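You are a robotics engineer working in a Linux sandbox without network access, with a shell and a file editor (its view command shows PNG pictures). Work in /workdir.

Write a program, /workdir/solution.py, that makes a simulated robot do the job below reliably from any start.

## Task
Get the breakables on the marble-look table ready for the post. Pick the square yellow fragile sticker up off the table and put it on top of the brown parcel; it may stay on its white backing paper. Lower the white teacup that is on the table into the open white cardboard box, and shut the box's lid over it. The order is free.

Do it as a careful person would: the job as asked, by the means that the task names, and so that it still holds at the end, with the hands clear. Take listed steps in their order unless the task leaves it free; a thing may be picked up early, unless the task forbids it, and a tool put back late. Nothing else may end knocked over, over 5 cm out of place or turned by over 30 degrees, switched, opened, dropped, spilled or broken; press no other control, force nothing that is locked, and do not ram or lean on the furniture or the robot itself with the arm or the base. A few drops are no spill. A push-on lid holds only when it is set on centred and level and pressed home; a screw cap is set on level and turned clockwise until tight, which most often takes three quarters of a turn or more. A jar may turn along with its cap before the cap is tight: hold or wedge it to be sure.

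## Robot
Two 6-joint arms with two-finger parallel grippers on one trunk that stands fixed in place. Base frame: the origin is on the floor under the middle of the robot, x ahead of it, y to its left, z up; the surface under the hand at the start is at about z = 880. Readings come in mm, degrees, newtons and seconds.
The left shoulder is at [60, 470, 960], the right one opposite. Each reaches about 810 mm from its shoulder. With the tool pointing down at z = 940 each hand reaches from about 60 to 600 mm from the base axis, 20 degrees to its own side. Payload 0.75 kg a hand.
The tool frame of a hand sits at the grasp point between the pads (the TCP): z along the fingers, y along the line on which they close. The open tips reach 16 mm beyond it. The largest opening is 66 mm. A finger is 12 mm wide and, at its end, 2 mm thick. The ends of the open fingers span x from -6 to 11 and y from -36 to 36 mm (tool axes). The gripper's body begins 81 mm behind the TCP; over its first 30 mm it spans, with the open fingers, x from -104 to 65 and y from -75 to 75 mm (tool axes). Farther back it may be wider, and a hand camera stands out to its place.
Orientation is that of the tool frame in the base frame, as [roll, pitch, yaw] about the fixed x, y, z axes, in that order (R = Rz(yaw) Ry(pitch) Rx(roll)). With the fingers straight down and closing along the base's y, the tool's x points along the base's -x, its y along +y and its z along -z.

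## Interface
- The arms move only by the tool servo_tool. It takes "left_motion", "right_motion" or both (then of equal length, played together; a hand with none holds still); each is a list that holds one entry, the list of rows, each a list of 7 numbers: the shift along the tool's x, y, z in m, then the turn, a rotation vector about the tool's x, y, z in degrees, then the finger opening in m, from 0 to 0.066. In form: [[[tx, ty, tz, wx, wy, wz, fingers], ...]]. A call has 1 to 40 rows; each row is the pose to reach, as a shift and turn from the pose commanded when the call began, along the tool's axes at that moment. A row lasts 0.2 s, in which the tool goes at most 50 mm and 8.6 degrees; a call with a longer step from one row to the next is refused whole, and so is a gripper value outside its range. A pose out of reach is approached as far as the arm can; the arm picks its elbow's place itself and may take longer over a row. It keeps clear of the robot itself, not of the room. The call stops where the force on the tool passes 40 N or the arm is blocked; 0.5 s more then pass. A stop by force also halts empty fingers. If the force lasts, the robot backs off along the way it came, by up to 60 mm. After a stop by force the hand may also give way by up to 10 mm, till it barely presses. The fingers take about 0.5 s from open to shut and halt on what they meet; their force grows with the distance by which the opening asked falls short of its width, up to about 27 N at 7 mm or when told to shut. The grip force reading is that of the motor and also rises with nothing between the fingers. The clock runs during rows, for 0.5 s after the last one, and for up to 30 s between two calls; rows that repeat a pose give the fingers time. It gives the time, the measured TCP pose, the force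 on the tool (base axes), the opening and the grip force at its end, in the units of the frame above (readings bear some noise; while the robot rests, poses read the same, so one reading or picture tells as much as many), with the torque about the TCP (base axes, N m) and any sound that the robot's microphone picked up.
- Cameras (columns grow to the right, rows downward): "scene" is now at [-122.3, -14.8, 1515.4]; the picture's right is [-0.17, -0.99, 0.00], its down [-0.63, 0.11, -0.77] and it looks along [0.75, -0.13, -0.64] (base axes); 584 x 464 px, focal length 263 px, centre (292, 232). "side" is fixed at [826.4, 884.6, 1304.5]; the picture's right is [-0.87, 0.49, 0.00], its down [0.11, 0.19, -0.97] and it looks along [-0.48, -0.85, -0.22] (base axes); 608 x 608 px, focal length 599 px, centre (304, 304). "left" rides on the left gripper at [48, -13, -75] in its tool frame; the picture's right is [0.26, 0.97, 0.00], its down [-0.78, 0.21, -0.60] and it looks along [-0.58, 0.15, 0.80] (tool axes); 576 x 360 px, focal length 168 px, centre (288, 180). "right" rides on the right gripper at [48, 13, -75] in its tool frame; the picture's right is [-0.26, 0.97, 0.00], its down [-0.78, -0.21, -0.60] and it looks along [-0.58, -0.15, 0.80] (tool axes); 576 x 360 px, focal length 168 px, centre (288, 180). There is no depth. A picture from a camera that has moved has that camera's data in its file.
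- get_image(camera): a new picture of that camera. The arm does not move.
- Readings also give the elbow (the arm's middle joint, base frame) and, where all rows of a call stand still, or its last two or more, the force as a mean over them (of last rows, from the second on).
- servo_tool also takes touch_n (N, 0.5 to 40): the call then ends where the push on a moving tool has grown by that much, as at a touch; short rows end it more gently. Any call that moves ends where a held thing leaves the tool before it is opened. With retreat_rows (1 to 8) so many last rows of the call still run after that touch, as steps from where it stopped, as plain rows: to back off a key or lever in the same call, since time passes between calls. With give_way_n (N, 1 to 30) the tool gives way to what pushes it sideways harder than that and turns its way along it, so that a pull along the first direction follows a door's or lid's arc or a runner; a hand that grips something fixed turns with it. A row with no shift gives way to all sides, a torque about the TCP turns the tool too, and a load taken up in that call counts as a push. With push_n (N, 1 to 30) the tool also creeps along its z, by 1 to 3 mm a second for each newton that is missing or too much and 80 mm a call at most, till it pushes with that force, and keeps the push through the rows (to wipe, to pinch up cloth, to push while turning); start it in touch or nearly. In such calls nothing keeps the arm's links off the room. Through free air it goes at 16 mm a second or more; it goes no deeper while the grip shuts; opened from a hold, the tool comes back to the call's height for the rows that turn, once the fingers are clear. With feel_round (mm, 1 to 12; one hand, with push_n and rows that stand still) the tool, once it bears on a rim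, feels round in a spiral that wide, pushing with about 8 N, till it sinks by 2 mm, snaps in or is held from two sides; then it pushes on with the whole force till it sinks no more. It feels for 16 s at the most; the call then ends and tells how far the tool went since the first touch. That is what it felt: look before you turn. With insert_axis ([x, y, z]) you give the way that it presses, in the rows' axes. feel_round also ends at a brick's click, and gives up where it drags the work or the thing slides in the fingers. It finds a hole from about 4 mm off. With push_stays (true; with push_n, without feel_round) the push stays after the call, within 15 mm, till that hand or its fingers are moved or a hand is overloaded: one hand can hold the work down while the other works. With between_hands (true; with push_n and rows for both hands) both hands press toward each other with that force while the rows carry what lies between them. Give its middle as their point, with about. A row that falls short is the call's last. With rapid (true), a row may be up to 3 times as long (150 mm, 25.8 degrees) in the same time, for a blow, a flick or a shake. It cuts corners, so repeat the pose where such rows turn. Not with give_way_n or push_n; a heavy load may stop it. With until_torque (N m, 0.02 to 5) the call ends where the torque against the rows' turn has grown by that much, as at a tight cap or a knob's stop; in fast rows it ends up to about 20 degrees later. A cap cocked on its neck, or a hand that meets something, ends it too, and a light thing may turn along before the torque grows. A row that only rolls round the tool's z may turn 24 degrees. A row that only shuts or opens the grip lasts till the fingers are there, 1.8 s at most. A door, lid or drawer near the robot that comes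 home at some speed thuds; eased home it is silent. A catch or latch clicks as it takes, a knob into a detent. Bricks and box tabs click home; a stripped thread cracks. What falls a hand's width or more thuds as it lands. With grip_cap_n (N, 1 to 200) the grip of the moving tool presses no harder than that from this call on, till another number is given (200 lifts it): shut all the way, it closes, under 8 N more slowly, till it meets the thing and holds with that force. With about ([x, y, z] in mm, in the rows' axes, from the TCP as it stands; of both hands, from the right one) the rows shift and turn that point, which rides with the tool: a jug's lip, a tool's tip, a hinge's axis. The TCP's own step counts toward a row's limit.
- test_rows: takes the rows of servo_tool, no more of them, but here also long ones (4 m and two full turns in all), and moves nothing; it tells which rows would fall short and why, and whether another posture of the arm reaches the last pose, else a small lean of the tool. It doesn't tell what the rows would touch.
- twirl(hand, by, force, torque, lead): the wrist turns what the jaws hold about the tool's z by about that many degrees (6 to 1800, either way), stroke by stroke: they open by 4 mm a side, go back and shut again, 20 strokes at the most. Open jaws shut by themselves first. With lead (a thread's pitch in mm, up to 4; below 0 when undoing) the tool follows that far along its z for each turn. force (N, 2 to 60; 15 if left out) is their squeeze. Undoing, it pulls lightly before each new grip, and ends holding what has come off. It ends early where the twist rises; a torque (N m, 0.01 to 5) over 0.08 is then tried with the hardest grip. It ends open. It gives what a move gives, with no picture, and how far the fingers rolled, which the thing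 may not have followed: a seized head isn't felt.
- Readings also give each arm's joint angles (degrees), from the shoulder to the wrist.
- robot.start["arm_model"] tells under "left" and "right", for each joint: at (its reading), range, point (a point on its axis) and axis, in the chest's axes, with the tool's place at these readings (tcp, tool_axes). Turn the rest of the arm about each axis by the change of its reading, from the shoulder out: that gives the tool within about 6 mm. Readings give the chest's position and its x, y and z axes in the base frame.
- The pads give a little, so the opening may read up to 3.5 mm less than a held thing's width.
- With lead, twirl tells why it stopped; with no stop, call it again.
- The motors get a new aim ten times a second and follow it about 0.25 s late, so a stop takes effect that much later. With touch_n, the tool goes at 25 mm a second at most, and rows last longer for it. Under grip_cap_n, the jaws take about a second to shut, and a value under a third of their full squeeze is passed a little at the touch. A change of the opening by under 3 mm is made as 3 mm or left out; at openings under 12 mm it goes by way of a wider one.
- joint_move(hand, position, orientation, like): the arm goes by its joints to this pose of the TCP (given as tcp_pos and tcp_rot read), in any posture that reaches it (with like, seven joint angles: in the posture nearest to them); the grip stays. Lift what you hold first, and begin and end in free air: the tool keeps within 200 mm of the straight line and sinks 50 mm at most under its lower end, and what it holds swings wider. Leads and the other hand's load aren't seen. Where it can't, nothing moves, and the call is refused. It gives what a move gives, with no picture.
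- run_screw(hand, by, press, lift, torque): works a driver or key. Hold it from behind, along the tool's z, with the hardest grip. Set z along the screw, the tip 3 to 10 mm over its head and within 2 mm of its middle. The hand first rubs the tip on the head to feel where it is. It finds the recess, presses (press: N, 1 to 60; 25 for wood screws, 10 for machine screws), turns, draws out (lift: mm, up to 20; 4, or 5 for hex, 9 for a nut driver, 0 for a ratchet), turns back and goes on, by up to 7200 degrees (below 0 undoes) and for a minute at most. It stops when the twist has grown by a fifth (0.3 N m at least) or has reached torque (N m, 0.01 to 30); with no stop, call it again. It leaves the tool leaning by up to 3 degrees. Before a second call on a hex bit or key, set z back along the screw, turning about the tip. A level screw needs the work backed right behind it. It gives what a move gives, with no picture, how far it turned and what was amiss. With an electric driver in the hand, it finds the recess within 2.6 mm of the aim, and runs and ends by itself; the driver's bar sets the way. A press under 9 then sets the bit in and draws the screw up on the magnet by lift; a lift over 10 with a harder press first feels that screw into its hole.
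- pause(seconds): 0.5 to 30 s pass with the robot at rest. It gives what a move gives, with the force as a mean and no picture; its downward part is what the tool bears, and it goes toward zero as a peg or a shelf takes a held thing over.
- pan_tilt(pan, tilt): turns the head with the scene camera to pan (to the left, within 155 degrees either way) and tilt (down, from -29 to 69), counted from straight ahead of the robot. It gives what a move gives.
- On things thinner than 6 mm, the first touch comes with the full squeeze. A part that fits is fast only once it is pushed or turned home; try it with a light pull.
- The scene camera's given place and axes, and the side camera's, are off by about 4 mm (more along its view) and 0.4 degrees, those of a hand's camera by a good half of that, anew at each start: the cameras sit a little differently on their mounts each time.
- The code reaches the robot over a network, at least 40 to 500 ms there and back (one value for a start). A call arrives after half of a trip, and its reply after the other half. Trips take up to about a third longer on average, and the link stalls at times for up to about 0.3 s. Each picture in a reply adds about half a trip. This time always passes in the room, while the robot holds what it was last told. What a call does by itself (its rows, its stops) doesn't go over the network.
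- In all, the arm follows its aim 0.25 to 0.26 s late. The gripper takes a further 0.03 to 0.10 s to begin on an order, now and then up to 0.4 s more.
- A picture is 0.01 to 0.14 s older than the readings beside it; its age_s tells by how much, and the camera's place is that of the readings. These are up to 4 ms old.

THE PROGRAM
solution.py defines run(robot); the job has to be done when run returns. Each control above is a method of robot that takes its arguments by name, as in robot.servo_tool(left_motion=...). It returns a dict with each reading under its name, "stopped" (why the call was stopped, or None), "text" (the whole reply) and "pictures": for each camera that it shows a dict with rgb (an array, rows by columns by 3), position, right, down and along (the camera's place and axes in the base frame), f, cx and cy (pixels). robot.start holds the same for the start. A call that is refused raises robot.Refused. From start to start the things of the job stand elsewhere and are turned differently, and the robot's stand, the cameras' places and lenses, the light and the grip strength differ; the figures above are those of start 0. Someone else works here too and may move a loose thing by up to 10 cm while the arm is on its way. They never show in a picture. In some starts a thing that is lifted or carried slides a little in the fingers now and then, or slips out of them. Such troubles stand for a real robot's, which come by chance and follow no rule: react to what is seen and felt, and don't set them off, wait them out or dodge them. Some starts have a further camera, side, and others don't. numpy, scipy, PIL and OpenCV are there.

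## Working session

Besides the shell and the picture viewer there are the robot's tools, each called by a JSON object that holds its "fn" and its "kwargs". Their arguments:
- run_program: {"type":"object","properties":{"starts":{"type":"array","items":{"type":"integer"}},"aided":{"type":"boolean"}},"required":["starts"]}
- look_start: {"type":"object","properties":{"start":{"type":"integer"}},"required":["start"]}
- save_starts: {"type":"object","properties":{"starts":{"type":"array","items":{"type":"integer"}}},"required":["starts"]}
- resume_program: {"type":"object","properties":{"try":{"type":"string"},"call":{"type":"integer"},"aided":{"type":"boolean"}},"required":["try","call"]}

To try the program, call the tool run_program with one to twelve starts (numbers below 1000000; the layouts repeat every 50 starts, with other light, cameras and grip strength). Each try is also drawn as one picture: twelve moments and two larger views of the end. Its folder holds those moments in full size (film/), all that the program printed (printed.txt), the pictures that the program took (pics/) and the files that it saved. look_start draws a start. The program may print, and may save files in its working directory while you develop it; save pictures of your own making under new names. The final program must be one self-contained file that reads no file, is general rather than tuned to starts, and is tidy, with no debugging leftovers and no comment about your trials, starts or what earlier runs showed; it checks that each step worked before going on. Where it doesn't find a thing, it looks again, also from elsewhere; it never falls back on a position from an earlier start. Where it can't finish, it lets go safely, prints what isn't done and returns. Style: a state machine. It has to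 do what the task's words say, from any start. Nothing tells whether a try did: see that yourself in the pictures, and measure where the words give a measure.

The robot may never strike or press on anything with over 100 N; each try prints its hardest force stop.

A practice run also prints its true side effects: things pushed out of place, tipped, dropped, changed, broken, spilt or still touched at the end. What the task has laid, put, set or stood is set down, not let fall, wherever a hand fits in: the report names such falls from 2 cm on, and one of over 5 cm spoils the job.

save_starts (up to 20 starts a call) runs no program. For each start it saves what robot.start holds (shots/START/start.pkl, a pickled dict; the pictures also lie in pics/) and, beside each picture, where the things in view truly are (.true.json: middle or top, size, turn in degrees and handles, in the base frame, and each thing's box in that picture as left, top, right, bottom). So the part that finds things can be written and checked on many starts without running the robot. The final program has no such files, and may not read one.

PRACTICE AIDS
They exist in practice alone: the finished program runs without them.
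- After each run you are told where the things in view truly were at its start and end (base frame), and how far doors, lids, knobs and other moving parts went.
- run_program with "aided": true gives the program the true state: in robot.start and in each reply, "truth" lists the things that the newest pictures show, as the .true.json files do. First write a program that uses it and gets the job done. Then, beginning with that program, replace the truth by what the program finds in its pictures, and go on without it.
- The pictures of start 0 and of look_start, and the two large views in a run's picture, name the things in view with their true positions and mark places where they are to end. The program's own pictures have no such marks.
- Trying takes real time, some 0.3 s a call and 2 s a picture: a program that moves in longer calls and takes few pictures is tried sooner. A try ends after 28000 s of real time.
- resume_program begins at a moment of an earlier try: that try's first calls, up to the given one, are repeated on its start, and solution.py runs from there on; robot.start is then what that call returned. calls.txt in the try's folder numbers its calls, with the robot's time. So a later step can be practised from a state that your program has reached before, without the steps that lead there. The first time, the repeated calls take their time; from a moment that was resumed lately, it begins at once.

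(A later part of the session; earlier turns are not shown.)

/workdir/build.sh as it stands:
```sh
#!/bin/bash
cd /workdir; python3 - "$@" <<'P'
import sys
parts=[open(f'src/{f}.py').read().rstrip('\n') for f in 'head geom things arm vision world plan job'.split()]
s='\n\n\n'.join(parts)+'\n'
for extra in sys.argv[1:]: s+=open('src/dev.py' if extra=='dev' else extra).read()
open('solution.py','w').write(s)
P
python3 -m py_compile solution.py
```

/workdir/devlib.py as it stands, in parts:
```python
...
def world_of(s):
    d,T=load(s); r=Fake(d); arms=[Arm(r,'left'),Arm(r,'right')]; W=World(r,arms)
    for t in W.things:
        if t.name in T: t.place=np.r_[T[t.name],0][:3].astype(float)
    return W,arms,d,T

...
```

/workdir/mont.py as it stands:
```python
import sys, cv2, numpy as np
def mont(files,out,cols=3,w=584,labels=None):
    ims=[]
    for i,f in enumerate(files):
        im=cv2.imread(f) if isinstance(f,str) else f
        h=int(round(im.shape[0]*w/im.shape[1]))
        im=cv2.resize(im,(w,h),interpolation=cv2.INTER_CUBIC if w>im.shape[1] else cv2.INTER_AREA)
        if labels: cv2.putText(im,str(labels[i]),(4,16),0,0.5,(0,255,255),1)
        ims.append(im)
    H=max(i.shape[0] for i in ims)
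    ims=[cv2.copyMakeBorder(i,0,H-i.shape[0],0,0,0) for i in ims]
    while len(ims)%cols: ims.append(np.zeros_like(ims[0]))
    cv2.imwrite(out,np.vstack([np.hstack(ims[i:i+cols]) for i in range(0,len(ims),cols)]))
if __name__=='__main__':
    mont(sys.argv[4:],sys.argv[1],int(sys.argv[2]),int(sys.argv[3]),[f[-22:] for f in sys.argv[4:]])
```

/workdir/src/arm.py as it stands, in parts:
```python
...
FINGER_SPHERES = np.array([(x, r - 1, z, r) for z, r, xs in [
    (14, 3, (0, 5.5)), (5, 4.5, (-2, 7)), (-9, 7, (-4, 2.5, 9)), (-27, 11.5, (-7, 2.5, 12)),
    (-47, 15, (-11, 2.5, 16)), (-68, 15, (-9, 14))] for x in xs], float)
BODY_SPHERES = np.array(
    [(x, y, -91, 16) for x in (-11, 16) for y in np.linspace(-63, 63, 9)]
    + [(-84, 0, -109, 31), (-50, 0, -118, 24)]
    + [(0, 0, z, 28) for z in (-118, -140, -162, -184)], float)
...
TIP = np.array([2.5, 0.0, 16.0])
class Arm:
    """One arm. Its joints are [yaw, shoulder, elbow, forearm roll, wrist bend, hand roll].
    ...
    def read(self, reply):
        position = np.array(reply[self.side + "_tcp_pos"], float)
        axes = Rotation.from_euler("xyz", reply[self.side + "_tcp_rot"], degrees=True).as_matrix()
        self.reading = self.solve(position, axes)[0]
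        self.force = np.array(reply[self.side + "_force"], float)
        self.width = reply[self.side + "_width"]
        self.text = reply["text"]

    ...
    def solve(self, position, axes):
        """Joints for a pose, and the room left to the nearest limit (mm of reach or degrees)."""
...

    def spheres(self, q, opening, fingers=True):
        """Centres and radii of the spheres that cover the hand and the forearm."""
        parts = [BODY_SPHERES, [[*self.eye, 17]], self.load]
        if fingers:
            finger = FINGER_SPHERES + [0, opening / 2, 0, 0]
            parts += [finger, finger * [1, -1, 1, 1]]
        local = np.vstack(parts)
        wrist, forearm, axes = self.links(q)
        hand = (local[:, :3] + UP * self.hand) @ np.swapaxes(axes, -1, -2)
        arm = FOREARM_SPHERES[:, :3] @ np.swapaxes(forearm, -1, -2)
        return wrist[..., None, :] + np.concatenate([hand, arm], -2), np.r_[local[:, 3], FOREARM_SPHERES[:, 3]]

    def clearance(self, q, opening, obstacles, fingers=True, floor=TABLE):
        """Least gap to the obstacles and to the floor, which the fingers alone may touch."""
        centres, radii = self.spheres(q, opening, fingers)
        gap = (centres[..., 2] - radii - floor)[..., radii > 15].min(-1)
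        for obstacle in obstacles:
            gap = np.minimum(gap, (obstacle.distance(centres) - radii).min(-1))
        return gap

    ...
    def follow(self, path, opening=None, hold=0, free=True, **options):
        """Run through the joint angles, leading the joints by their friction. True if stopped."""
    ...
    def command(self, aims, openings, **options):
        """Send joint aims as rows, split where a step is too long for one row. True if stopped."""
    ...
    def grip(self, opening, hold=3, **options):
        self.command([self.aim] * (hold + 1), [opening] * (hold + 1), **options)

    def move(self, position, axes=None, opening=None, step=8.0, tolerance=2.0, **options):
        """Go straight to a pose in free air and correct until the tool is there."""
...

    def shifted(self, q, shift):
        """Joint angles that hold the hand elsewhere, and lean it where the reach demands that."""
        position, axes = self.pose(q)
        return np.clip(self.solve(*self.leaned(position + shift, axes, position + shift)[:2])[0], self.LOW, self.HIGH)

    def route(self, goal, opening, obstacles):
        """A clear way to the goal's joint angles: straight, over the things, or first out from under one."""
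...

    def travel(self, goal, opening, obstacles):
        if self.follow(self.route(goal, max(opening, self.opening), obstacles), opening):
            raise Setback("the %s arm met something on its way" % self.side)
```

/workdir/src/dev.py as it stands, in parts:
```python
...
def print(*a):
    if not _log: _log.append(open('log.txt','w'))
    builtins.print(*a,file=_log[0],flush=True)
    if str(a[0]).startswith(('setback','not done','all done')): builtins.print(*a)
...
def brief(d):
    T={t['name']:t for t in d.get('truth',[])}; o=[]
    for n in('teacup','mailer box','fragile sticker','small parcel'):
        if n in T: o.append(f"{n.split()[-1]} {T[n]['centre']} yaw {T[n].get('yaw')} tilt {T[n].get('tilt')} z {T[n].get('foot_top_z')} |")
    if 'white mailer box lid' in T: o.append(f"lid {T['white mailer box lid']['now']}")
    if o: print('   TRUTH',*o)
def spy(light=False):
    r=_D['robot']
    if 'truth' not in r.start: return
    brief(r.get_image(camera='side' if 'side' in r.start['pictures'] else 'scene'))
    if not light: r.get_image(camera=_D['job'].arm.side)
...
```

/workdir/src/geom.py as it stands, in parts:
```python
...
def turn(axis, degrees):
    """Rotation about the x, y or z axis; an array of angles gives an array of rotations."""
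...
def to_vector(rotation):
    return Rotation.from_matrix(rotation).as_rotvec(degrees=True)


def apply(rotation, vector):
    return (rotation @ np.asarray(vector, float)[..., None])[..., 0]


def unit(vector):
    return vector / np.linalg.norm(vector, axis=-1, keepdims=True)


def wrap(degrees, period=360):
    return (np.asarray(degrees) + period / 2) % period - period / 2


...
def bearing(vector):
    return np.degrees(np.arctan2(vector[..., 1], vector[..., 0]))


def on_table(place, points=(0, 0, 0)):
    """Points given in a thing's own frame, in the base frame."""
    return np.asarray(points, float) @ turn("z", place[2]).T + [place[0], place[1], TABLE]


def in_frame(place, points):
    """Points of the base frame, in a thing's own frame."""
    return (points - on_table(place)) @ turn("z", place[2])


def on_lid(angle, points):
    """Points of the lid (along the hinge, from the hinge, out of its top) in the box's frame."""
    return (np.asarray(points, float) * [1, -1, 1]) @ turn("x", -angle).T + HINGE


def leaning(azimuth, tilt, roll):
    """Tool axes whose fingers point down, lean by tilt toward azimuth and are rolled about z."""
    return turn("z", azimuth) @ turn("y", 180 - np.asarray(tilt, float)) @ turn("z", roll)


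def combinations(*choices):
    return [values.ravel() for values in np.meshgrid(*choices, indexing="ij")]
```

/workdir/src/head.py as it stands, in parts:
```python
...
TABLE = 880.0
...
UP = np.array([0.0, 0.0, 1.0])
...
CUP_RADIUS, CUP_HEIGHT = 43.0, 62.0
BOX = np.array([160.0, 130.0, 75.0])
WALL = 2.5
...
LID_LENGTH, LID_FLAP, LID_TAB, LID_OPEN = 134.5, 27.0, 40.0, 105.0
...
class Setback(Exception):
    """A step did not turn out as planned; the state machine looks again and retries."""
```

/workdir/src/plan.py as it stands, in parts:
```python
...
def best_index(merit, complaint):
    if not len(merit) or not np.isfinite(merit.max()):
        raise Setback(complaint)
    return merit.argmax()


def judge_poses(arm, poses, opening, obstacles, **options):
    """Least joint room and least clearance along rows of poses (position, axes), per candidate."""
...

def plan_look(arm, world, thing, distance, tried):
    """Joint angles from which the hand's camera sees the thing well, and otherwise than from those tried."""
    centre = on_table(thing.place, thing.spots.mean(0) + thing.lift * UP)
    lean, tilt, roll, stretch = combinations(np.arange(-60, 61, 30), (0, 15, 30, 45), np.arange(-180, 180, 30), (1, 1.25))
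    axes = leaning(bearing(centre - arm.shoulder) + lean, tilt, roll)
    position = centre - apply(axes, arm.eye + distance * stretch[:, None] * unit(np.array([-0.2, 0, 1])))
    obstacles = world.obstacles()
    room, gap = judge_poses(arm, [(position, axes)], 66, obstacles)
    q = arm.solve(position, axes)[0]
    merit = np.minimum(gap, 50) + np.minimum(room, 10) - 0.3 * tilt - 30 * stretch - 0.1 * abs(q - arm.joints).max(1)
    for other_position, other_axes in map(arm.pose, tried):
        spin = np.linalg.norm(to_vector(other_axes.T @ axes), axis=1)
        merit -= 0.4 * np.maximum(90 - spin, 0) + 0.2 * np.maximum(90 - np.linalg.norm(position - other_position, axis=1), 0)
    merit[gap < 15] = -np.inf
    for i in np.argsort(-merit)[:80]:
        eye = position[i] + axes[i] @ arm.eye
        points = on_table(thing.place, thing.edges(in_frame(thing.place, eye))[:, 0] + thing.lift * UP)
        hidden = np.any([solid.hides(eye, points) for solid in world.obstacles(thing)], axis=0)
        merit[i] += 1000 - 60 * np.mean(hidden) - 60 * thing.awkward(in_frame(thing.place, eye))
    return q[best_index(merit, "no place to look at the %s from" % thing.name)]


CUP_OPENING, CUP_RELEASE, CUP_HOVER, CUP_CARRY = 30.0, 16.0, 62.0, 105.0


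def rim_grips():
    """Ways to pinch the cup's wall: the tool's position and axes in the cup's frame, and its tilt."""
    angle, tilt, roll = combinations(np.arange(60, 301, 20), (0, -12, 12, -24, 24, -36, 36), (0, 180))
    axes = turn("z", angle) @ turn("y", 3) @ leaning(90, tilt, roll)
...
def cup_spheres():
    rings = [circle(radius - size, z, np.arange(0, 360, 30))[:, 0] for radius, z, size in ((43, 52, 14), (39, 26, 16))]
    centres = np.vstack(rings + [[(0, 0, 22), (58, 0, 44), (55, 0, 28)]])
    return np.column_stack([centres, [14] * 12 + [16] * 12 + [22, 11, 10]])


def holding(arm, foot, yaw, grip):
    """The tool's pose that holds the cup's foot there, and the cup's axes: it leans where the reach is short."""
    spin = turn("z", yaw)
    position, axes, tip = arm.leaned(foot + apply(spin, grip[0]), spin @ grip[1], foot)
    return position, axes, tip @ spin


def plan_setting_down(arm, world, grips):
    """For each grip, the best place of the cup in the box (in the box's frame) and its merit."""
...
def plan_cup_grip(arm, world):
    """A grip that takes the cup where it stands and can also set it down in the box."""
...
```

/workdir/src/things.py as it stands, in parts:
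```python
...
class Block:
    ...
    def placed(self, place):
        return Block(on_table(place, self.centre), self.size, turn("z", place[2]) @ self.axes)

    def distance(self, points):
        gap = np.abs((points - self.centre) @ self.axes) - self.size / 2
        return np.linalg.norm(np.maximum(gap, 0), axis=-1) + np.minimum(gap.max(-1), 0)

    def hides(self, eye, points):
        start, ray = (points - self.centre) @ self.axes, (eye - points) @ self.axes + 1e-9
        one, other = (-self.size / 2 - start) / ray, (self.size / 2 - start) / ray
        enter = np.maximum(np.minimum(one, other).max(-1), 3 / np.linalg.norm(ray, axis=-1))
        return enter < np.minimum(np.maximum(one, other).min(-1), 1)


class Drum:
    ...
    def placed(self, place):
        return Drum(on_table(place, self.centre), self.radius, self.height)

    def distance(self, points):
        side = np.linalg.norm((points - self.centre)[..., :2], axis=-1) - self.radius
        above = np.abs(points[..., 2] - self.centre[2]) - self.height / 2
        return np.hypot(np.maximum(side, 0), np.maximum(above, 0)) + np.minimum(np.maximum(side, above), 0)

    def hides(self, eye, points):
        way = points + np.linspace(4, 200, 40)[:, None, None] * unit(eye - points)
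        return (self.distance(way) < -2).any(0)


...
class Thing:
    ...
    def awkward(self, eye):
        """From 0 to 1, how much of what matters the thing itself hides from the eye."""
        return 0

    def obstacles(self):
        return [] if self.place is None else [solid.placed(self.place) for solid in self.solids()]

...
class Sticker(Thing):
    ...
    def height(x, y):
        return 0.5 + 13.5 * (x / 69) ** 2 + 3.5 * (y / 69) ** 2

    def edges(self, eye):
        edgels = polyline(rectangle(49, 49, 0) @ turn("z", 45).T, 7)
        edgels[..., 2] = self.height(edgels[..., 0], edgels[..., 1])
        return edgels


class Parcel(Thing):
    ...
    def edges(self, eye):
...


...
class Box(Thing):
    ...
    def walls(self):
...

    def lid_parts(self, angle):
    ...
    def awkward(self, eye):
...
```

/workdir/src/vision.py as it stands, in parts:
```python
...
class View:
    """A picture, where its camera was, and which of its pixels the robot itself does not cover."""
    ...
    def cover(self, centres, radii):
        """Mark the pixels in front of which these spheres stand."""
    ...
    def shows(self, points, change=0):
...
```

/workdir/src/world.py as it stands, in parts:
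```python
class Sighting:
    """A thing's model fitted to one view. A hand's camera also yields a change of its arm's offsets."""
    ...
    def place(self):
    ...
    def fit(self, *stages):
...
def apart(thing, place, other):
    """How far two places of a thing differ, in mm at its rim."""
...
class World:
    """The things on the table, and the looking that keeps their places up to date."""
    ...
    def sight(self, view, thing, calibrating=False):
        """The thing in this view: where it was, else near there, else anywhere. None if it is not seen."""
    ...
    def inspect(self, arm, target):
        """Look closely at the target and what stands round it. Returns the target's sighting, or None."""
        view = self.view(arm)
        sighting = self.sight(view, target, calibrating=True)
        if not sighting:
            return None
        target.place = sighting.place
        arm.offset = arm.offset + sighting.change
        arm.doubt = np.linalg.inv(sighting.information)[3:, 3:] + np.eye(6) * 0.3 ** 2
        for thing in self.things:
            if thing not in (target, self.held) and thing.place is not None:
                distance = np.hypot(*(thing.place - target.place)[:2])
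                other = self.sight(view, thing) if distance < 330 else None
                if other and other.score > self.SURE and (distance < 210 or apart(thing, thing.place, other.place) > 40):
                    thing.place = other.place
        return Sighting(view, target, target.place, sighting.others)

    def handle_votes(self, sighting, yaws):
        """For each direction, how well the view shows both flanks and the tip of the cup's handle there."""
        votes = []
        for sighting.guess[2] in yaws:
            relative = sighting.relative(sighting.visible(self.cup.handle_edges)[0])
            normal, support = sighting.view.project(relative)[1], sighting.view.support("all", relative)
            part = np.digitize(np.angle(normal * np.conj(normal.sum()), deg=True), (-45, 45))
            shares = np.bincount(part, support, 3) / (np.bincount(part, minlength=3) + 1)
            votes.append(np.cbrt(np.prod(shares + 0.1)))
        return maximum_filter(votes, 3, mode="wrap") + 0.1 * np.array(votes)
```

```bash
cd /workdir; export OMP_NUM_THREADS=1
python3 - <<'E'
s=open('src/arm.py').read()
a=s.index('    def shifted')
s=s[:a]+'''    def sink(self, pose_at, goal, slack=13.0, stride=12.0):
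        """Lower the tool along pose_at(height) to the goal's height, or till it is held up. Returns its height.

        Friction swamps the force reading, so a touch is told by how far the tool trails its aim.
        """
        asked = self.pose()[0][2] - pose_at(0)[0][2]
        trailing = 0.0
        while asked + trailing > goal + 1 and trailing < slack:
            step = np.clip((asked + trailing - goal) / 2, 3, stride)
            stopped = self.follow([self.solve(*pose_at(asked - share * step))[0] for share in (0.33, 0.67, 1)], free=False)
            asked -= step
            trailing = self.pose()[0][2] - pose_at(asked)[0][2]
            if stopped:
                break
        return asked + trailing

    def relax(self):
        """Stop pressing: aim where the joints' friction alone holds the arm."""
        self.command([self.reading + 0.7 * self.lag_rising + 0.3 * self.lag_falling], [self.opening])

'''+s[a:]
s=s.replace('''    def travel(self, goal, opening, obstacles):
        if self.follow(self.route(goal, max(opening, self.opening), obstacles), opening):''','''    def travel(self, goal, obstacles, opening=None):
        if self.follow(self.route(goal, max(opening or 0, self.opening), obstacles), opening):''')
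open('src/arm.py','w').write(s)

s=open('src/plan.py').read()
a=s.index('def plan_look'); b=s.index('CUP_OPENING, CUP_RELEASE')
s=s[:a]+'''def plan_look(arm, world, thing, distance, tried):
    """Joint angles from which the hand's camera sees the thing well, and otherwise than from those tried."""
    centre = on_table(thing.place, thing.spots.mean(0) + thing.lift * UP)
    lean, tilt, roll, stretch, aside = combinations(np.arange(-60, 61, 30), (0, 15, 30, 45), np.arange(-180, 180, 30),
                                                    (1, 1.25), (-0.6, 0.6) if world.held else (0,))
    axes = leaning(bearing(centre - arm.shoulder) + lean, tilt, roll)
    sight_line = unit(np.array([-0.2, 0, 1]) + aside[:, None] * [0, 1, 0])
    position = centre - apply(axes, arm.eye + distance * stretch[:, None] * sight_line)
    room, gap = judge_poses(arm, [(position, axes)], 66, world.obstacles())
    q = arm.solve(position, axes)[0]
    merit = np.minimum(gap, 50) + np.minimum(room, 10) - 0.3 * tilt - 30 * stretch - 0.1 * abs(q - arm.joints).max(1)
    for other_position, other_axes in map(arm.pose, tried):
        spin = np.linalg.norm(to_vector(other_axes.T @ axes), axis=1)
        merit -= 0.4 * np.maximum(90 - spin, 0) + 0.2 * np.maximum(90 - np.linalg.norm(position - other_position, axis=1), 0)
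    merit[gap < 15] = -np.inf
    view = View(arm.robot.start["pictures"][arm.side], arm)
    view.cover(*arm.spheres(view.reading + arm.offset, arm.width if world.held else 66))
    for i in np.argsort(-merit)[:120]:
        eye = position[i] + axes[i] @ arm.eye
        points = on_table(thing.place, thing.edges(in_frame(thing.place, eye))[:, 0] + thing.lift * UP)
        seen = view.shows(points, q[i] - view.reading - arm.offset)
        for solid in world.obstacles(thing):
            seen &= ~solid.hides(eye, points)
        merit[i] += 1000 + 70 * seen.mean() - 60 * thing.awkward(in_frame(thing.place, eye))
    return q[best_index(merit, "no place to look at the %s from" % thing.name)]


'''+s[b:]
s=s.rstrip('\n')+'''


class Stroke:
    """A push on the back of the lid with a fixed turn of the tool; its members may hold many candidates.

    Either the shut fingers push, or one of the open fingers while the other passes under the lid.
    """

    LEAD, BACK_OFF, OVERHANG = 11.0, 55.0, 28.0

    def __init__(self, box, axes, spot, side):
        self.box, self.axes, self.spot, self.side = box, axes, spot, side
        self.opening = 66.0 * abs(side)
        mirrors = [side] if side else [1, -1]
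        self.pushers = np.vstack([FINGER_SPHERES * [1, m, 1, 1] for m in mirrors]) - [*TIP, 0]
        self.tip = TIP + [0, side * self.opening / 2, 0]

    def pick(self, index):
        return Stroke(self.box, self.axes[index], self.spot[index], self.side)

    def standoff(self, angle):
        """How far the tip is off the lid's back when some part of the pushing fingers touches it."""
        lid_axes = turn("z", self.box.place[2]) @ turn("x", -angle) * [1, -1, 1]
        centres = self.spot[..., None, :] + self.pushers[:, :3] @ np.swapaxes(self.axes, -1, -2) @ lid_axes
        beyond = np.maximum(abs(centres[..., :2] - [0, LID_LENGTH / 2]) - [BOX[0] / 2, LID_LENGTH / 2], 0)
        reach = self.pushers[:, 3] ** 2 - (beyond ** 2).sum(-1)
        return np.where(reach > 0, np.sqrt(abs(reach)) - centres[..., 2], 0).max(-1) + WALL - 1

    def pose(self, angle, back=0.0, touching=None):
        """The tool's pose at that angle of the lid, drawn back along the fingers."""
        spot = self.spot + self.standoff(angle if touching is None else touching)[..., None] * UP
        return on_table(self.box.place, on_lid(angle, spot)) - apply(self.axes, self.tip + back * UP), self.axes

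    def clear_of(self, angle, back=0.0):
        return self.pose(angle + self.LEAD, back, angle)


def judge_strokes(arm, world, strokes, start, end):
    """The best of the strokes that turn the lid from start to end, and its merit."""
    box = world.box
    fixed = world.obstacles(box) + [wall.placed(box.place) for wall in box.walls()]
    pushing = [(angle, None) for angle in np.linspace(end, start, int((start - end) / 16) + 2)]
    stages = pushing[-1:] + pushing[:-1] + [(angle, back) for angle in (start, end) for back in (0, 28, Stroke.BACK_OFF)]
    gap, merit, last = np.full(len(strokes.axes), 24.0), np.zeros(len(strokes.axes)), None
    for angle, back in stages:
        q, room = arm.solve(*(strokes.pose(angle) if back is None else strokes.clear_of(angle, back)))
        keep = (room > 3) & (strokes.standoff(angle) < Stroke.OVERHANG)
        strokes, q, room, gap, merit = strokes.pick(keep), q[keep], room[keep], gap[keep], merit[keep]
        if not len(q):
            return None, -np.inf
        centres, radii = arm.spheres(q, strokes.opening)
        idle = ~arm.finger_rows(strokes.side)
        to_lid = np.min([part.placed(box.place).distance(centres) for part in box.lid_parts(angle)], axis=0) - radii
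        to_rest = np.min([solid.distance(centres) for solid in fixed], axis=0) - radii
        gap = np.minimum(gap, np.minimum(to_lid, to_rest)[:, idle].min(1))
        if back is not None:
            gap = np.minimum(gap, to_lid.min(1) + 6)
        merit += (0.3 * np.minimum(room, 12) - 0.15 * strokes.standoff(angle)) / len(stages)
        keep = np.argsort(-gap - merit * len(stages))[:1500]
        keep = keep[gap[keep] > 5]
        strokes, gap, merit = strokes.pick(keep), gap[keep], merit[keep]
    if not len(gap):
        return None, -np.inf
    merit += gap - 0.03 * abs(strokes.spot[:, 0]) - 3 * (1 + strokes.axes[:, 2, 2])
    return strokes.pick(merit.argmax()), merit.max()


def plan_stroke(arms, world):
    """An arm, its stroke and the angle at which that leaves the lid: shut if one stroke can do it."""
    box, options = world.box, []
    azimuth, tilt, roll, along, out = combinations(np.arange(0, 360, 30), (4, 18, 32, 46, 60), np.arange(0, 360, 30),
                                                   (0, -45, 45), (LID_LENGTH - 17,))
    for end, sides in ((0, [0]), (45, [0, 1, -1])):
        for arm, side in itertools.product(arms, sides):
            if end < box.lid - 15 or not end:
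                strokes = Stroke(box, leaning(azimuth, tilt, roll), np.column_stack([along, out, 0 * out]), side)
                stroke, merit = judge_strokes(arm, world, strokes, box.lid, end)
                options.append((merit - end / 8, arm, stroke, end))
        best = max(options, key=lambda option: option[0])
        if best[0] > 16:
            break
    if not best[2]:
        raise Setback("no way to push the lid")
    return best[1:] + (best[0],)
'''
open('src/plan.py','w').write(s)

s=open('src/arm.py').read()
s=s.replace('''        parts = [BODY_SPHERES, [[*self.eye, 17]], self.load]
        if fingers:
            finger = FINGER_SPHERES + [0, opening / 2, 0, 0]
            parts += [finger, finger * [1, -1, 1, 1]]
        local = np.vstack(parts)
''','''        finger = FINGER_SPHERES + [0, opening / 2, 0, 0]
        local = np.vstack([finger, finger * [1, -1, 1, 1], BODY_SPHERES, [[*self.eye, 17]], self.load])
''').replace("def spheres(self, q, opening, fingers=True):","def spheres(self, q, opening):").replace('"""Centres and radii of the spheres that cover the hand and the forearm."""','"""Centres and radii of the spheres that cover the +y finger, the -y finger, the hand and the forearm."""')
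s=s.replace("def clearance(self, q, opening, obstacles, fingers=True, floor=TABLE):","def clearance(self, q, opening, obstacles, floor=TABLE):").replace("self.spheres(q, opening, fingers)","self.spheres(q, opening)")
open('src/arm.py','w').write(s)
s=open('src/plan.py').read()
s=s.replace("        idle = ~arm.finger_rows(strokes.side)\n","        idle = ~np.isin(np.arange(len(radii)) // len(FINGER_SPHERES), {0: (0, 1), 1: 0, -1: 1}[strokes.side])\n")
open('src/plan.py','w').write(s)
E
cat > t18.py <<'E'
from devlib import *
for s in map(int,sys.argv[1:]) if sys.argv[1:] else range(40):
    W,(L,R),d,T=world_of(s); W.cup.place=W.box.place.copy(); o=[]; t0=time.time()
    rel=wrap(W.box.place[2]+90-bearing(on_table(W.box.place)-R.shoulder))
    try:
        while W.box.lid>0:
            arm,st,end,m=plan_stroke((R,L),W); z=st.axes[:,2]
            o.append('%s side %d ->%d m %.0f tilt %.0f az %.0f u %.0f off %.0f|'%(arm.side,st.side,end,m,np.degrees(np.arccos(-z[2])),wrap(bearing(z)-W.box.place[2]+90),st.spot[0],st.standoff(W.box.lid))); W.box.lid=end
    except Setback as e: o.append(str(e))
    print(s,'hinge %.0f r %.0f'%(rel,np.hypot(*(W.box.place[:2]-R.shoulder[:2]))),*o,'%.1fs'%(time.time()-t0))
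E
python3 t18.py
```

```text
0 hinge -111 r 554 right side 0 ->0 m 26 tilt 32 az -21 u 0 off 7| 0.3s
1 hinge 174 r 458 right side 0 ->0 m 26 tilt 32 az 14 u 0 off 7| 1.0s
2 hinge 95 r 513 right side 0 ->0 m 26 tilt 32 az 25 u 0 off 9| 0.4s
3 hinge -2 r 493 right side 1 ->45 m 3 tilt 32 az -140 u 45 off 18| right side 0 ->0 m 27 tilt 18 az -110 u 0 off 5| 0.7s
4 hinge -153 r 503 right side 0 ->0 m 26 tilt 32 az -14 u 0 off 7| 0.6s
5 hinge -76 r 566 right side 0 ->0 m 24 tilt 46 az -66 u 0 off 13| 0.1s
6 hinge 91 r 616 right side 0 ->0 m 24 tilt 46 az 38 u -45 off 6| 0.1s
7 hinge -131 r 495 right side 0 ->0 m 26 tilt 32 az 15 u 0 off 7| 0.7s
8 hinge -162 r 544 right side 0 ->0 m 26 tilt 32 az -15 u 0 off 7| 0.4s
9 hinge 36 r 504 right side 1 ->45 m 10 tilt 18 az 146 u -45 off 23| right side 0 ->0 m 27 tilt 18 az 86 u 0 off 5| 0.7s
10 hinge -31 r 486 right side 0 ->0 m 16 tilt 60 az -94 u 45 off 27| 0.1s
11 hinge 12 r 566 no way to push the lid 0.0s
12 hinge 168 r 622 right side 0 ->0 m 26 tilt 32 az -1 u 0 off 6| 0.2s
13 hinge 63 r 508 left side 0 ->0 m 26 tilt 46 az 8 u 0 off 6| 0.2s
14 hinge 95 r 487 right side 0 ->0 m 26 tilt 32 az 27 u 0 off 7| 0.5s
15 hinge 132 r 611 right side 0 ->0 m 26 tilt 32 az 12 u 0 off 7| 0.2s
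16 hinge 55 r 484 right side 0 ->0 m 23 tilt 60 az 70 u -45 off 15| 0.1s
17 hinge 65 r 552 right side 0 ->0 m 23 tilt 46 az 71 u -45 off 18| 0.1s
18 hinge 116 r 499 right side 0 ->0 m 26 tilt 32 az 1 u 0 off 6| 0.6s
19 hinge 38 r 522 left side 0 ->0 m 25 tilt 46 az 40 u -45 off 6| 0.1s
20 hinge -67 r 508 right side 0 ->0 m 24 tilt 46 az -65 u 0 off 13| 0.1s
21 hinge 32 r 498 left side 0 ->0 m 26 tilt 46 az 41 u 0 off 7| 0.1s
22 hinge 66 r 544 right side 0 ->0 m 24 tilt 46 az 59 u -45 off 10| 0.1s
23 hinge 23 r 470 right side -1 ->45 m 14 tilt 18 az 123 u -45 off 10| right side 0 ->0 m 27 tilt 4 az 153 u 0 off 5| 0.8s
24 hinge 129 r 641 left side 0 ->0 m 26 tilt 32 az -2 u 0 off 6| 0.4s
25 hinge 131 r 598 right side 0 ->0 m 26 tilt 32 az 12 u 0 off 7| 0.3s
26 hinge 120 r 531 right side 0 ->0 m 26 tilt 32 az -3 u 0 off 6| 0.5s
27 hinge 39 r 486 right side 0 ->0 m 22 tilt 60 az 87 u -45 off 27| 0.0s
28 hinge -100 r 489 right side 0 ->0 m 26 tilt 32 az -36 u 0 off 8| 0.5s
29 hinge 120 r 587 right side 0 ->0 m 26 tilt 32 az 10 u 0 off 7| 0.4s
30 hinge 168 r 540 right side 0 ->0 m 26 tilt 32 az 14 u 0 off 7| 0.5s
31 hinge 100 r 473 right side 0 ->0 m 26 tilt 32 az 18 u 0 off 7| 0.6s
32 hinge 168 r 534 right side 0 ->0 m 26 tilt 32 az 1 u 0 off 6| 0.5s
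33 hinge 116 r 473 right side 0 ->0 m 26 tilt 32 az 1 u 0 off 6| 0.7s
34 hinge 84 r 563 right side 0 ->0 m 26 tilt 46 az 58 u 0 off 10| 0.1s
35 hinge 46 r 533 right side 0 ->0 m 23 tilt 60 az 81 u -45 off 24| 0.0s
36 hinge -57 r 463 right side 0 ->0 m 24 tilt 46 az -75 u 45 off 21| 0.2s
37 hinge -48 r 499 right side 0 ->0 m 15 tilt 32 az -98 u 45 off 25| 0.2s
38 hinge 15 r 608 no way to push the lid 0.0s
39 hinge 172 r 526 right side 0 ->0 m 26 tilt 32 az -10 u 0 off 7| 0.5s
```

```bash
cd /workdir; export OMP_NUM_THREADS=1; cat > t19.py <<'E'
from devlib import *
for s in (3,9,11,38,23,10,37):
    W,(L,R),d,T=world_of(s); W.cup.place=W.box.place.copy(); box=W.box
    for end in(70,55,45):
      o=[]
      for spot in[(0,120),(45,120),(66,120),(66,90),(66,60)]:
        best=(-99,)
        for side in(0,1,-1):
            az,tilt,roll,sg=combinations(np.arange(0,360,15),(10,20,30,40,50,60,70),np.arange(0,360,15),(1,-1))
            st,m=judge_strokes(R,W,Stroke(box,leaning(az,tilt,roll),np.column_stack([sg*spot[0],0*az+spot[1],0*az]),side),105,end)
            if m>best[0]: z=st.axes[:,2]; best=(m,side,np.degrees(np.arccos(-z[2])),wrap(bearing(z)-W.box.place[2]+90),st.standoff(105))
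        o.append('%s %s'%(spot,np.array(best).round().astype(int).tolist()))
      print(s,end,*o)
E
python3 t19.py
```

```text
3 70 (0, 120) [-99] (45, 120) [13, -1, 30, 145, 14] (66, 120) [15, 1, 70, -125, 22] (66, 90) [16, -1, 70, 115, 13] (66, 60) [13, -1, 60, -110, 14]
3 55 (0, 120) [-99] (45, 120) [12, 1, 30, 175, 12] (66, 120) [15, 1, 70, -125, 22] (66, 90) [7, 1, 70, -110, 9] (66, 60) [11, -1, 70, 115, 13]
3 45 (0, 120) [11, 1, 40, -125, 16] (45, 120) [12, 1, 30, -140, 16] (66, 120) [18, -1, 70, 115, 9] (66, 90) [6, -1, 60, -125, 27] (66, 60) [7, -1, 60, -125, 22]
9 70 (0, 120) [10, -1, 70, 86, 18] (45, 120) [23, 1, 70, 86, 12] (66, 120) [22, 1, 70, 86, 8] (66, 90) [18, 0, 70, 86, 12] (66, 60) [17, 1, 50, 71, 4]
9 55 (0, 120) [11, -1, 60, 86, 5] (45, 120) [23, 1, 70, 86, 12] (66, 120) [22, 1, 70, 86, 8] (66, 90) [18, 0, 70, 86, 12] (66, 60) [16, 1, 50, 71, 6]
9 45 (0, 120) [15, -1, 20, 146, 9] (45, 120) [23, 1, 70, 86, 12] (66, 120) [22, 1, 70, 86, 8] (66, 90) [18, 0, 70, 86, 12] (66, 60) [16, -1, 50, 71, 6]
11 70 (0, 120) [-99] (45, 120) [-99] (66, 120) [8, -1, 70, 124, 13] (66, 90) [13, 1, 60, 124, 19] (66, 60) [11, -1, 70, 109, 8]
11 55 (0, 120) [-99] (45, 120) [-99] (66, 120) [8, -1, 70, 124, 13] (66, 90) [6, -1, 60, 124, 21] (66, 60) [11, 1, 70, 124, 18]
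11 45 (0, 120) [-99] (45, 120) [-99] (66, 120) [9, -1, 70, 124, 13] (66, 90) [6, -1, 60, 124, 21] (66, 60) [7, -1, 60, 124, 21]
38 70 (0, 120) [-99] (45, 120) [-99] (66, 120) [4, -1, 70, 137, 26] (66, 90) [14, -1, 70, 122, 17] (66, 60) [12, 1, 70, 122, 17]
38 55 (0, 120) [-99] (45, 120) [-99] (66, 120) [4, -1, 70, 137, 26] (66, 90) [4, -1, 70, 122, 17] (66, 60) [12, 1, 70, 122, 17]
38 45 (0, 120) [-99] (45, 120) [-99] (66, 120) [4, -1, 70, 137, 26] (66, 90) [-99] (66, 60) [7, -1, 60, 122, 21]
23 70 (0, 120) [6, -1, 70, 93, 26] (45, 120) [20, -1, 70, 93, 13] (66, 120) [21, -1, 70, 93, 8] (66, 90) [16, 1, 70, 93, 12] (66, 60) [16, -1, 50, 78, 5]
23 55 (0, 120) [10, -1, 20, 123, 8] (45, 120) [20, -1, 70, 93, 13] (66, 120) [21, -1, 70, 93, 8] (66, 90) [16, 1, 70, 93, 12] (66, 60) [16, 1, 60, 78, 6]
23 45 (0, 120) [15, -1, 20, 153, 9] (45, 120) [21, -1, 20, 123, 8] (66, 120) [21, -1, 70, 93, 8] (66, 90) [16, 1, 70, 93, 12] (66, 60) [15, 1, 60, 78, 6]
10 70 (0, 120) [7, -1, 40, -109, 27] (45, 120) [21, -1, 70, -94, 18] (66, 120) [23, -1, 60, -94, 11] (66, 90) [18, -1, 50, -79, 13] (66, 60) [16, -1, 50, -79, 5]
10 55 (0, 120) [10, 1, 40, -94, 7] (45, 120) [22, -1, 60, -94, 22] (66, 120) [23, -1, 60, -94, 11] (66, 90) [18, -1, 50, -79, 13] (66, 60) [16, 1, 60, -79, 6]
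10 45 (0, 120) [15, 1, 20, -154, 9] (45, 120) [22, -1, 60, -94, 22] (66, 120) [23, -1, 60, -94, 11] (66, 90) [18, -1, 50, -79, 13] (66, 60) [15, 1, 70, -79, 5]
37 70 (0, 120) [21, 1, 70, -68, 4] (45, 120) [23, -1, 70, -68, 5] (66, 120) [24, -1, 40, -68, 7] (66, 90) [22, -1, 40, -68, 14] (66, 60) [17, -1, 40, -53, 4]
37 55 (0, 120) [21, 1, 70, -68, 4] (45, 120) [23, -1, 60, -83, 12] (66, 120) [24, -1, 40, -68, 7] (66, 90) [22, -1, 40, -68, 14] (66, 60) [17, -1, 40, -53, 4]
37 45 (0, 120) [21, 1, 70, -68, 4] (45, 120) [23, -1, 60, -83, 12] (66, 120) [24, -1, 40, -68, 7] (66, 90) [22, -1, 40, -68, 14] (66, 60) [17, -1, 40, -53, 4]
```

```bash
cd /workdir; export OMP_NUM_THREADS=1; python3 - <<'E'
s=open('src/plan.py').read()
a=s.index('def plan_stroke(arms')
s=s[:a]+'''def plan_stroke(arms, world):
    """An arm, its stroke and the angle at which that leaves the lid: shut, if one stroke can do that well."""
    box, options = world.box, []
    middle, rim = [(0, 118, 0), (45, 118, 0), (-45, 118, 0)], [(u, v, 0) for u in (64, -64) for v in (118, 90, 65)]
    for end, sides, spots, fine in ((0, [0], middle, 30), (45, [0, 1, -1], middle + rim, 15), (70, [0, 1, -1], rim, 15)):
        azimuth, tilt, roll, spot = combinations(np.arange(0, 360, fine), np.arange(10, 71, 12), np.arange(0, 360, fine),
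                                                 np.arange(len(spots)))
        for arm, side in itertools.product(arms, sides):
            if end == 0 or end < box.lid - 15:
                strokes = Stroke(box, leaning(azimuth, tilt, roll), np.array(spots, float)[spot], side)
                stroke, merit = judge_strokes(arm, world, strokes, box.lid, end)
                options.append((merit - end / 20, arm, stroke, end))
        best = max(options, key=lambda option: option[0])
        if best[0] > 18:
            break
    if not best[2]:
        raise Setback("no way to push the lid")
    return best[1:] + (best[0],)
'''
open('src/plan.py','w').write(s)
E
python3 t18.py 3 9 10 11 16 23 27 35 37 38 5
```

```text
3 hinge -2 r 493 right side -1 ->45 m 15 tilt 70 az 115 u -64 off 13| right side 0 ->0 m 27 tilt 10 az -140 u 0 off 5| 2.2s
9 hinge 36 r 504 right side 0 ->0 m 22 tilt 70 az 86 u -45 off 24| 0.0s
10 hinge -31 r 486 right side -1 ->45 m 20 tilt 70 az -94 u 64 off 10| right side 0 ->0 m 27 tilt 10 az -94 u 0 off 5| 2.6s
11 hinge 12 r 566 right side 1 ->70 m 11 tilt 70 az 109 u -64 off 13| right side 0 ->0 m 20 tilt 34 az -176 u 0 off 17| 1.1s
16 hinge 55 r 484 right side 0 ->0 m 23 tilt 58 az 70 u -45 off 15| 0.2s
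23 hinge 23 r 470 right side 1 ->45 m 20 tilt 70 az 93 u -64 off 10| right side 0 ->0 m 27 tilt 10 az 93 u 0 off 5| 2.5s
27 hinge 39 r 486 right side 0 ->0 m 22 tilt 70 az 87 u -45 off 25| 0.1s
35 hinge 46 r 533 right side 0 ->0 m 23 tilt 70 az 81 u -45 off 21| 0.0s
37 hinge -48 r 499 right side 0 ->0 m 23 tilt 70 az -68 u 45 off 12| 0.1s
38 hinge 15 r 608 left side -1 ->70 m 13 tilt 70 az 92 u -64 off 13| right side 1 ->45 m 20 tilt 34 az 152 u -64 off 10| right side 0 ->0 m 26 tilt 34 az 137 u 0 off 6| 3.0s
5 hinge -76 r 566 right side 0 ->0 m 24 tilt 46 az -66 u 0 off 13| 0.1s
```

```bash
cd /workdir; export OMP_NUM_THREADS=1; python3 - <<'E'
s=open('src/plan.py').read()
s=s.replace("to_rest = np.min([solid.distance(centres) for solid in fixed], axis=0) - radii","to_rest = np.min([solid.distance(centres) for solid in fixed] + [centres[..., 2] - TABLE], axis=0) - radii")
s=s.replace("options.append((merit - end / 20, arm, stroke, end))","options.append((merit - end / 20 - 3 * arms.index(arm), arm, stroke, end))").replace("    return best[1:] + (best[0],)\n","    return best[1:]\n")
s=s.replace('"""An arm, its stroke and the angle at which that leaves the lid: shut, if one stroke can do that well."""','"""An arm (rather the first), its stroke, and the lid\'s angle after it: 0 if one stroke does that well."""')
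open('src/plan.py','w').write(s)
s=open('src/world.py').read()
s=s.replace('''        view = self.view(arm)
        sighting = self.sight(view, target, calibrating=True)
''','''        view = self.view(arm)
        if target is self.box and not self.held:
            self.gauge_lid(view)
        sighting = self.sight(view, target, calibrating=True)
''')
s=s.replace('''    def handle_votes''','''    def gauge_lid(self, view):
        """Turn the model's lid to the angle that fits the view best."""
        box, expected = self.box, self.box.lid
        scores = {expected: self.LIKELY}
        for box.lid in np.arange(0.0, 116.0, 3.0):
            sighting = Sighting(view, box, box.place, self.obstacles(box, self.cup), bool(view.holder)).fit((4,), (2, 1))
            scores[box.lid] = max(sighting.score - abs(box.lid - expected) / 1500, scores.get(box.lid, 0))
        box.lid = max(scores, key=scores.get)

    def handle_votes''')
open('src/world.py','w').write(s)
E
cat > src/job.py <<'E'
# ---------------------------------------------------------------- the job

class Job:
    """The state machine: each state is a method that returns the next state."""

    def __init__(self, robot):
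        self.robot = robot
        self.left, self.right = self.arms = Arm(robot, "left"), Arm(robot, "right")
        self.world = World(robot, self.arms)
        self.arm = self.right
        self.grip = None

    def run(self):
        state = self.survey
        while state:
            print("state:", state.__name__)
            try:
                state = state()
            except Setback as trouble:
                print("setback:", trouble)
                state = None

    def park(self, arm):
        goal = arm.solve(arm.shoulder + [220, 0, 240], leaning(0, 0, 0))[0]
        if abs(goal - arm.joints).max() > 8:
            arm.travel(goal, self.world.obstacles(), 66)

    def use(self, arm):
        if arm is not self.arm:
            self.park(self.arm)
            self.arm = arm

    def go(self, pose, opening=None):
        self.arm.travel(self.arm.solve(*pose)[0], self.world.obstacles(), opening)

    def looks(self, thing, distance, count=3):
        """Sightings of the thing by the hand's camera, each from another place."""
        tried = []
        for _ in range(count):
            tried.append(plan_look(self.arm, self.world, thing, distance, tried))
            self.arm.travel(tried[-1], self.world.obstacles(), None if self.world.held else 66)
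            sighting = self.world.inspect(self.arm, thing)
            if sighting:
                yield sighting
        raise Setback("the %s is not seen well enough" % thing.name)

    def stayed(self, thing):
        """Look once more from where the hand is. False if the thing is no longer seen where it was."""
        expected = thing.place
        seen = self.world.inspect(self.arm, thing) or thing in self.world.survey()
        return seen and apart(thing, expected, thing.place) < 35

    def survey(self):
        for arm in self.arms:
            self.park(arm)
        self.world.survey()
        return self.find_cup

    def find_cup(self):
        next(self.looks(self.world.box, 230))
        return self.find_handle

    def find_handle(self):
        yaws, votes = np.arange(0, 360, 2), 0
        for sighting in self.looks(self.world.cup, 190, 5):
            votes += self.world.handle_votes(sighting, yaws)
            yaw = yaws[votes.argmax()]
            if votes.max() > votes[abs(wrap(yaws - yaw)) > 20].max() + 0.22:
                self.world.cup.place[2] = yaw
                return self.take_cup

    def take_cup(self):
        arm, world, cup = self.arm, self.world, self.world.cup
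        self.grip = plan_cup_grip(arm, world)[:2]

        def pinch(height):
            return on_table(cup.place, self.grip[0] + height * UP), turn("z", cup.place[2]) @ self.grip[1]

        self.go(pinch(CUP_HOVER), CUP_OPENING)
        for height in (38, 32):
            if not self.stayed(cup):
                return self.find_handle
            arm.move(*pinch(height), tolerance=5)
        if arm.sink(pinch, 0) > 7:
            raise Setback("the fingers did not get over the cup's wall")
        arm.grip(0)
        if not 1 < arm.width < 8:
            raise Setback("the fingers missed the cup's wall")
        spheres = cup_spheres()
        arm.load = np.column_stack([(spheres[:, :3] - self.grip[0]) @ self.grip[1], spheres[:, 3]])
        world.held = cup
        arm.move(*pinch(30), tolerance=10, step=5)
        spy(True)
        return self.lower_cup

    def lower_cup(self):
        arm, world, box, cup = self.arm, self.world, self.world.box, self.world.cup
        (spot,), _ = plan_setting_down(arm, world, [part[None] for part in self.grip])

        def over(height):
            foot = on_table(box.place, spot * [1, 1, 0] + (WALL + height) * UP)
            return holding(arm, foot, box.place[2] + spot[2], self.grip)[:2]

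        self.go(over(CUP_CARRY + 25))
        if not self.stayed(box):
            next(self.looks(box, 250))
            return self.lower_cup
        arm.move(*over(CUP_CARRY - 10), tolerance=4)
        spy(True)
        height = arm.sink(over, 3)
        print("set down at", height)
        spy(True)
        if height > 18:
            raise Setback("the cup met something on its way into the box")
        arm.relax()
        arm.grip(CUP_RELEASE)
        spy(True)
        arm.load, world.held = np.zeros((0, 4)), None
        cup.place, cup.lift = np.r_[on_table(box.place, spot * [1, 1, 0])[:2], box.place[2] + spot[2]], WALL
        arm.follow([arm.solve(*over(height))[0] for height in np.arange(8, CUP_CARRY, 8)])
        return self.check_cup

    def check_cup(self):
        world, box, cup = self.world, self.world.box, self.world.cup
        for sighting in self.looks(box, 230):
            found = world.sight(sighting.view, cup)
            if found and (abs(in_frame(box.place, on_table(found.place))[:2]) < BOX[:2] / 2 - CUP_RADIUS + 8).all():
                return self.push_lid

    def push_lid(self):
        box = self.world.box
        arm, stroke, end = plan_stroke(sorted(self.arms, key=lambda arm: arm is not self.arm), self.world)
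        print("stroke", arm.side, stroke.side, stroke.spot, stroke.axes[:, 2], box.lid, end)
        if arm is not self.arm:
            self.use(arm)
            return self.check_lid
        self.go(stroke.clear_of(box.lid, Stroke.BACK_OFF), stroke.opening)
        start = box.lid
        if not self.stayed(box) or abs(box.lid - start) > 10:
            return self.check_lid
        arm.move(*stroke.clear_of(start, 25), tolerance=4)
        arm.move(*stroke.clear_of(start), tolerance=6)
        spy(True)
        angles = np.arange(start, max(end, 10) - 1, -3.0)
        if len(angles) and arm.follow([arm.solve(*stroke.pose(angle))[0] for angle in angles], free=False):
            raise Setback("the lid does not give way")
        spy(True)
        if end == 0:
            shut, axes = stroke.pose(0)
            print("pressed at", arm.sink(lambda height: (shut + height * UP, axes), -6, stride=6))
        for back in (0, Stroke.BACK_OFF):
            arm.move(*stroke.clear_of(end, back), tolerance=10)
        spy(True)
        box.lid = end
        return self.check_lid

    def check_lid(self):
        next(self.looks(self.world.box, 230))
        print("lid gauged", self.world.box.lid)
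        return self.push_lid if self.world.box.lid > 4 else None


def run(robot):
    Job(robot).run()
E
sed -i "s/for n in('teacup','mailer box','fragile sticker','small parcel'):/for n in _D.get('watch',('teacup','mailer box')):/" src/dev.py
./build.sh dev
```

```text
(no output)
```

{"fn": "run_program", "kwargs": {"starts": [39,9,11,24], "aided": true}}

```text
start 39: the program ran to its end; ended at 129 s after 68 calls; force stops 0; side effects: none; picture: runs/018_start39/film.png
truly, at the start (base frame, mm): fragile sticker middle [550.0, 70.0, 883.0], its own corners [[598.0, 121.0, 884.0], [500.0, 116.0, 895.0], [502.0, 19.0, 884.0], [601.0, 23.0, 893.0]], 100% lying open; small parcel middle [337.0, 55.0, 927.0], turned 61.0 degrees; teacup middle [323.0, -370.0, 911.0], turned -71.0 degrees; white mailer box top [559.0, -305.0, 882.0], turned 100.0 degrees; white mailer box lid middle [477.0, -319.0, 1033.0], turned to 105.0 degrees (shut 0.0, open 115.0); mailer box middle [559.0, -305.0, 917.0], turned 100.0 degrees
truly, at the end (base frame, mm): fragile sticker middle [550.0, 70.0, 883.0], its own corners [[598.0, 121.0, 884.0], [500.0, 116.0, 895.0], [502.0, 19.0, 884.0], [601.0, 23.0, 893.0]], 100% lying open; small parcel middle [337.0, 55.0, 927.0], turned 61.0 degrees; white mailer box lid middle [574.0, -303.0, 953.0], turned to -0.0 degrees (shut 0.0, open 115.0); mailer box middle [560.0, -305.0, 917.0], turned 100.0 degrees; white backing paper middle [550.0, 70.0, 883.0], its own corners [[600.0, 123.0, 885.0], [498.0, 118.0, 895.0], [500.0, 17.0, 885.0], [603.0, 21.0, 894.0]], 100% lying open
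truly, parts that move: white mailer box lid turns from 0 (shut) to 115 (open) degrees: 105 at the start, -0 to 105.1 on the way, -0 at the end

start 9: the program ran to its end; ended at 59 s after 19 calls; force stops 0; side effects: none; picture: runs/018_start9/film.png
truly, at the start (base frame, mm): fragile sticker middle [500.0, -30.0, 883.0], its own corners [[548.0, 21.0, 884.0], [450.0, 16.0, 895.0], [452.0, -81.0, 884.0], [551.0, -77.0, 893.0]], 100% lying open; small parcel middle [424.0, 135.0, 927.0], turned -125.0 degrees; teacup middle [282.0, -360.0, 911.0], turned 69.0 degrees; white mailer box top [504.0, -232.0, 882.0], turned -26.0 degrees; white mailer box lid middle [540.0, -157.0, 1033.0], turned to 105.0 degrees (shut 0.0, open 115.0); mailer box middle [504.0, -232.0, 917.0], turned -26.0 degrees; white backing paper middle [500.0, -30.0, 883.0], its own corners [[550.0, 23.0, 885.0], [448.0, 18.0, 895.0], [450.0, -83.0, 885.0], [553.0, -79.0, 894.0]], 100% lying open
truly, at the end (base frame, mm): fragile sticker middle [500.0, -30.0, 883.0], its own corners [[548.0, 21.0, 884.0], [450.0, 16.0, 895.0], [452.0, -81.0, 884.0], [551.0, -77.0, 893.0]], 100% lying open; small parcel middle [424.0, 135.0, 927.0], turned -125.0 degrees; teacup middle [273.0, -417.0, 911.0], turned 69.0 degrees; white mailer box top [504.0, -232.0, 882.0], turned -26.0 degrees; white mailer box lid middle [540.0, -157.0, 1033.0], turned to 105.0 degrees (shut 0.0, open 115.0); mailer box middle [504.0, -232.0, 917.0], turned -26.0 degrees
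truly, parts that move: white mailer box lid turns from 0 (shut) to 115 (open) degrees: 105 at the start, 105 to 105 on the way, 105 at the end
setback: the cup is not seen well enough

start 11: the program ran to its end; ended at 54 s after 31 calls; force stops 0; side effects: teacup is still touched; mailer lid is still touched; picture: runs/018_start11/film.png
truly, at the start (base frame, mm): fragile sticker middle [500.0, 20.0, 883.0], its own corners [[548.0, 71.0, 884.0], [450.0, 66.0, 895.0], [452.0, -31.0, 884.0], [551.0, -27.0, 893.0]], 100% lying open; small parcel middle [303.0, 19.0, 927.0], turned 92.0 degrees; teacup middle [303.0, -369.0, 911.0], turned -144.0 degrees; white mailer box top [609.0, -332.0, 882.0], turned -64.0 degrees; white mailer box lid middle [683.0, -295.0, 1033.0], turned to 105.0 degrees (shut 0.0, open 115.0)
truly, at the end (base frame, mm): fragile sticker middle [500.0, 20.0, 883.0], its own corners [[548.0, 71.0, 884.0], [450.0, 66.0, 895.0], [452.0, -31.0, 884.0], [551.0, -27.0, 893.0]], 100% lying open; small parcel middle [303.0, 19.0, 927.0], turned 92.0 degrees; teacup middle [620.0, -350.0, 968.0], turned -63.0 degrees; white mailer box lid middle [685.0, -295.0, 1032.0], turned to 106.2 degrees (shut 0.0, open 115.0); mailer box middle [609.0, -332.0, 917.0], turned -64.0 degrees; white backing paper middle [500.0, 20.0, 883.0], its own corners [[550.0, 73.0, 885.0], [448.0, 68.0, 895.0], [450.0, -34.0, 885.0], [553.0, -29.0, 894.0]], 100% lying open
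truly, parts that move: white mailer box lid turns from 0 (shut) to 115 (open) degrees: 105 at the start, 105 to 106.2 on the way, 106.2 at the end
setback: the cup met something on its way into the box

start 24: the program ran to its end; ended at 60 s after 27 calls; force stops 0; side effects: none; picture: runs/018_start24/film.png
truly, at the start (base frame, mm): fragile sticker middle [500.0, 220.0, 883.0], its own corners [[548.0, 271.0, 884.0], [450.0, 266.0, 895.0], [452.0, 169.0, 884.0], [551.0, 173.0, 893.0]], 100% lying open; small parcel middle [324.0, 371.0, 927.0], turned 18.0 degrees; teacup middle [346.0, -175.0, 911.0], turned 87.0 degrees; white mailer box lid middle [366.0, 36.0, 1033.0], turned to 105.0 degrees (shut 0.0, open 115.0); mailer box middle [449.0, 39.0, 917.0], turned 92.0 degrees; white backing paper middle [500.0, 220.0, 883.0], its own corners [[550.0, 273.0, 885.0], [448.0, 268.0, 895.0], [450.0, 167.0, 885.0], [553.0, 171.0, 894.0]], 100% lying open
truly, at the end (base frame, mm): fragile sticker middle [500.0, 220.0, 883.0], its own corners [[548.0, 271.0, 884.0], [450.0, 266.0, 895.0], [452.0, 169.0, 884.0], [551.0, 173.0, 893.0]], 100% lying open; small parcel middle [324.0, 371.0, 927.0], turned 18.0 degrees; teacup middle [472.0, -224.0, 911.0], turned 83.0 degrees; white mailer box lid middle [366.0, 36.0, 1033.0], turned to 105.0 degrees (shut 0.0, open 115.0); mailer box middle [449.0, 39.0, 917.0], turned 92.0 degrees
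truly, parts that move: white mailer box lid turns from 0 (shut) to 115 (open) degrees: 105 at the start, 105 to 105 on the way, 105 at the end
setback: the right arm met something on its way
```

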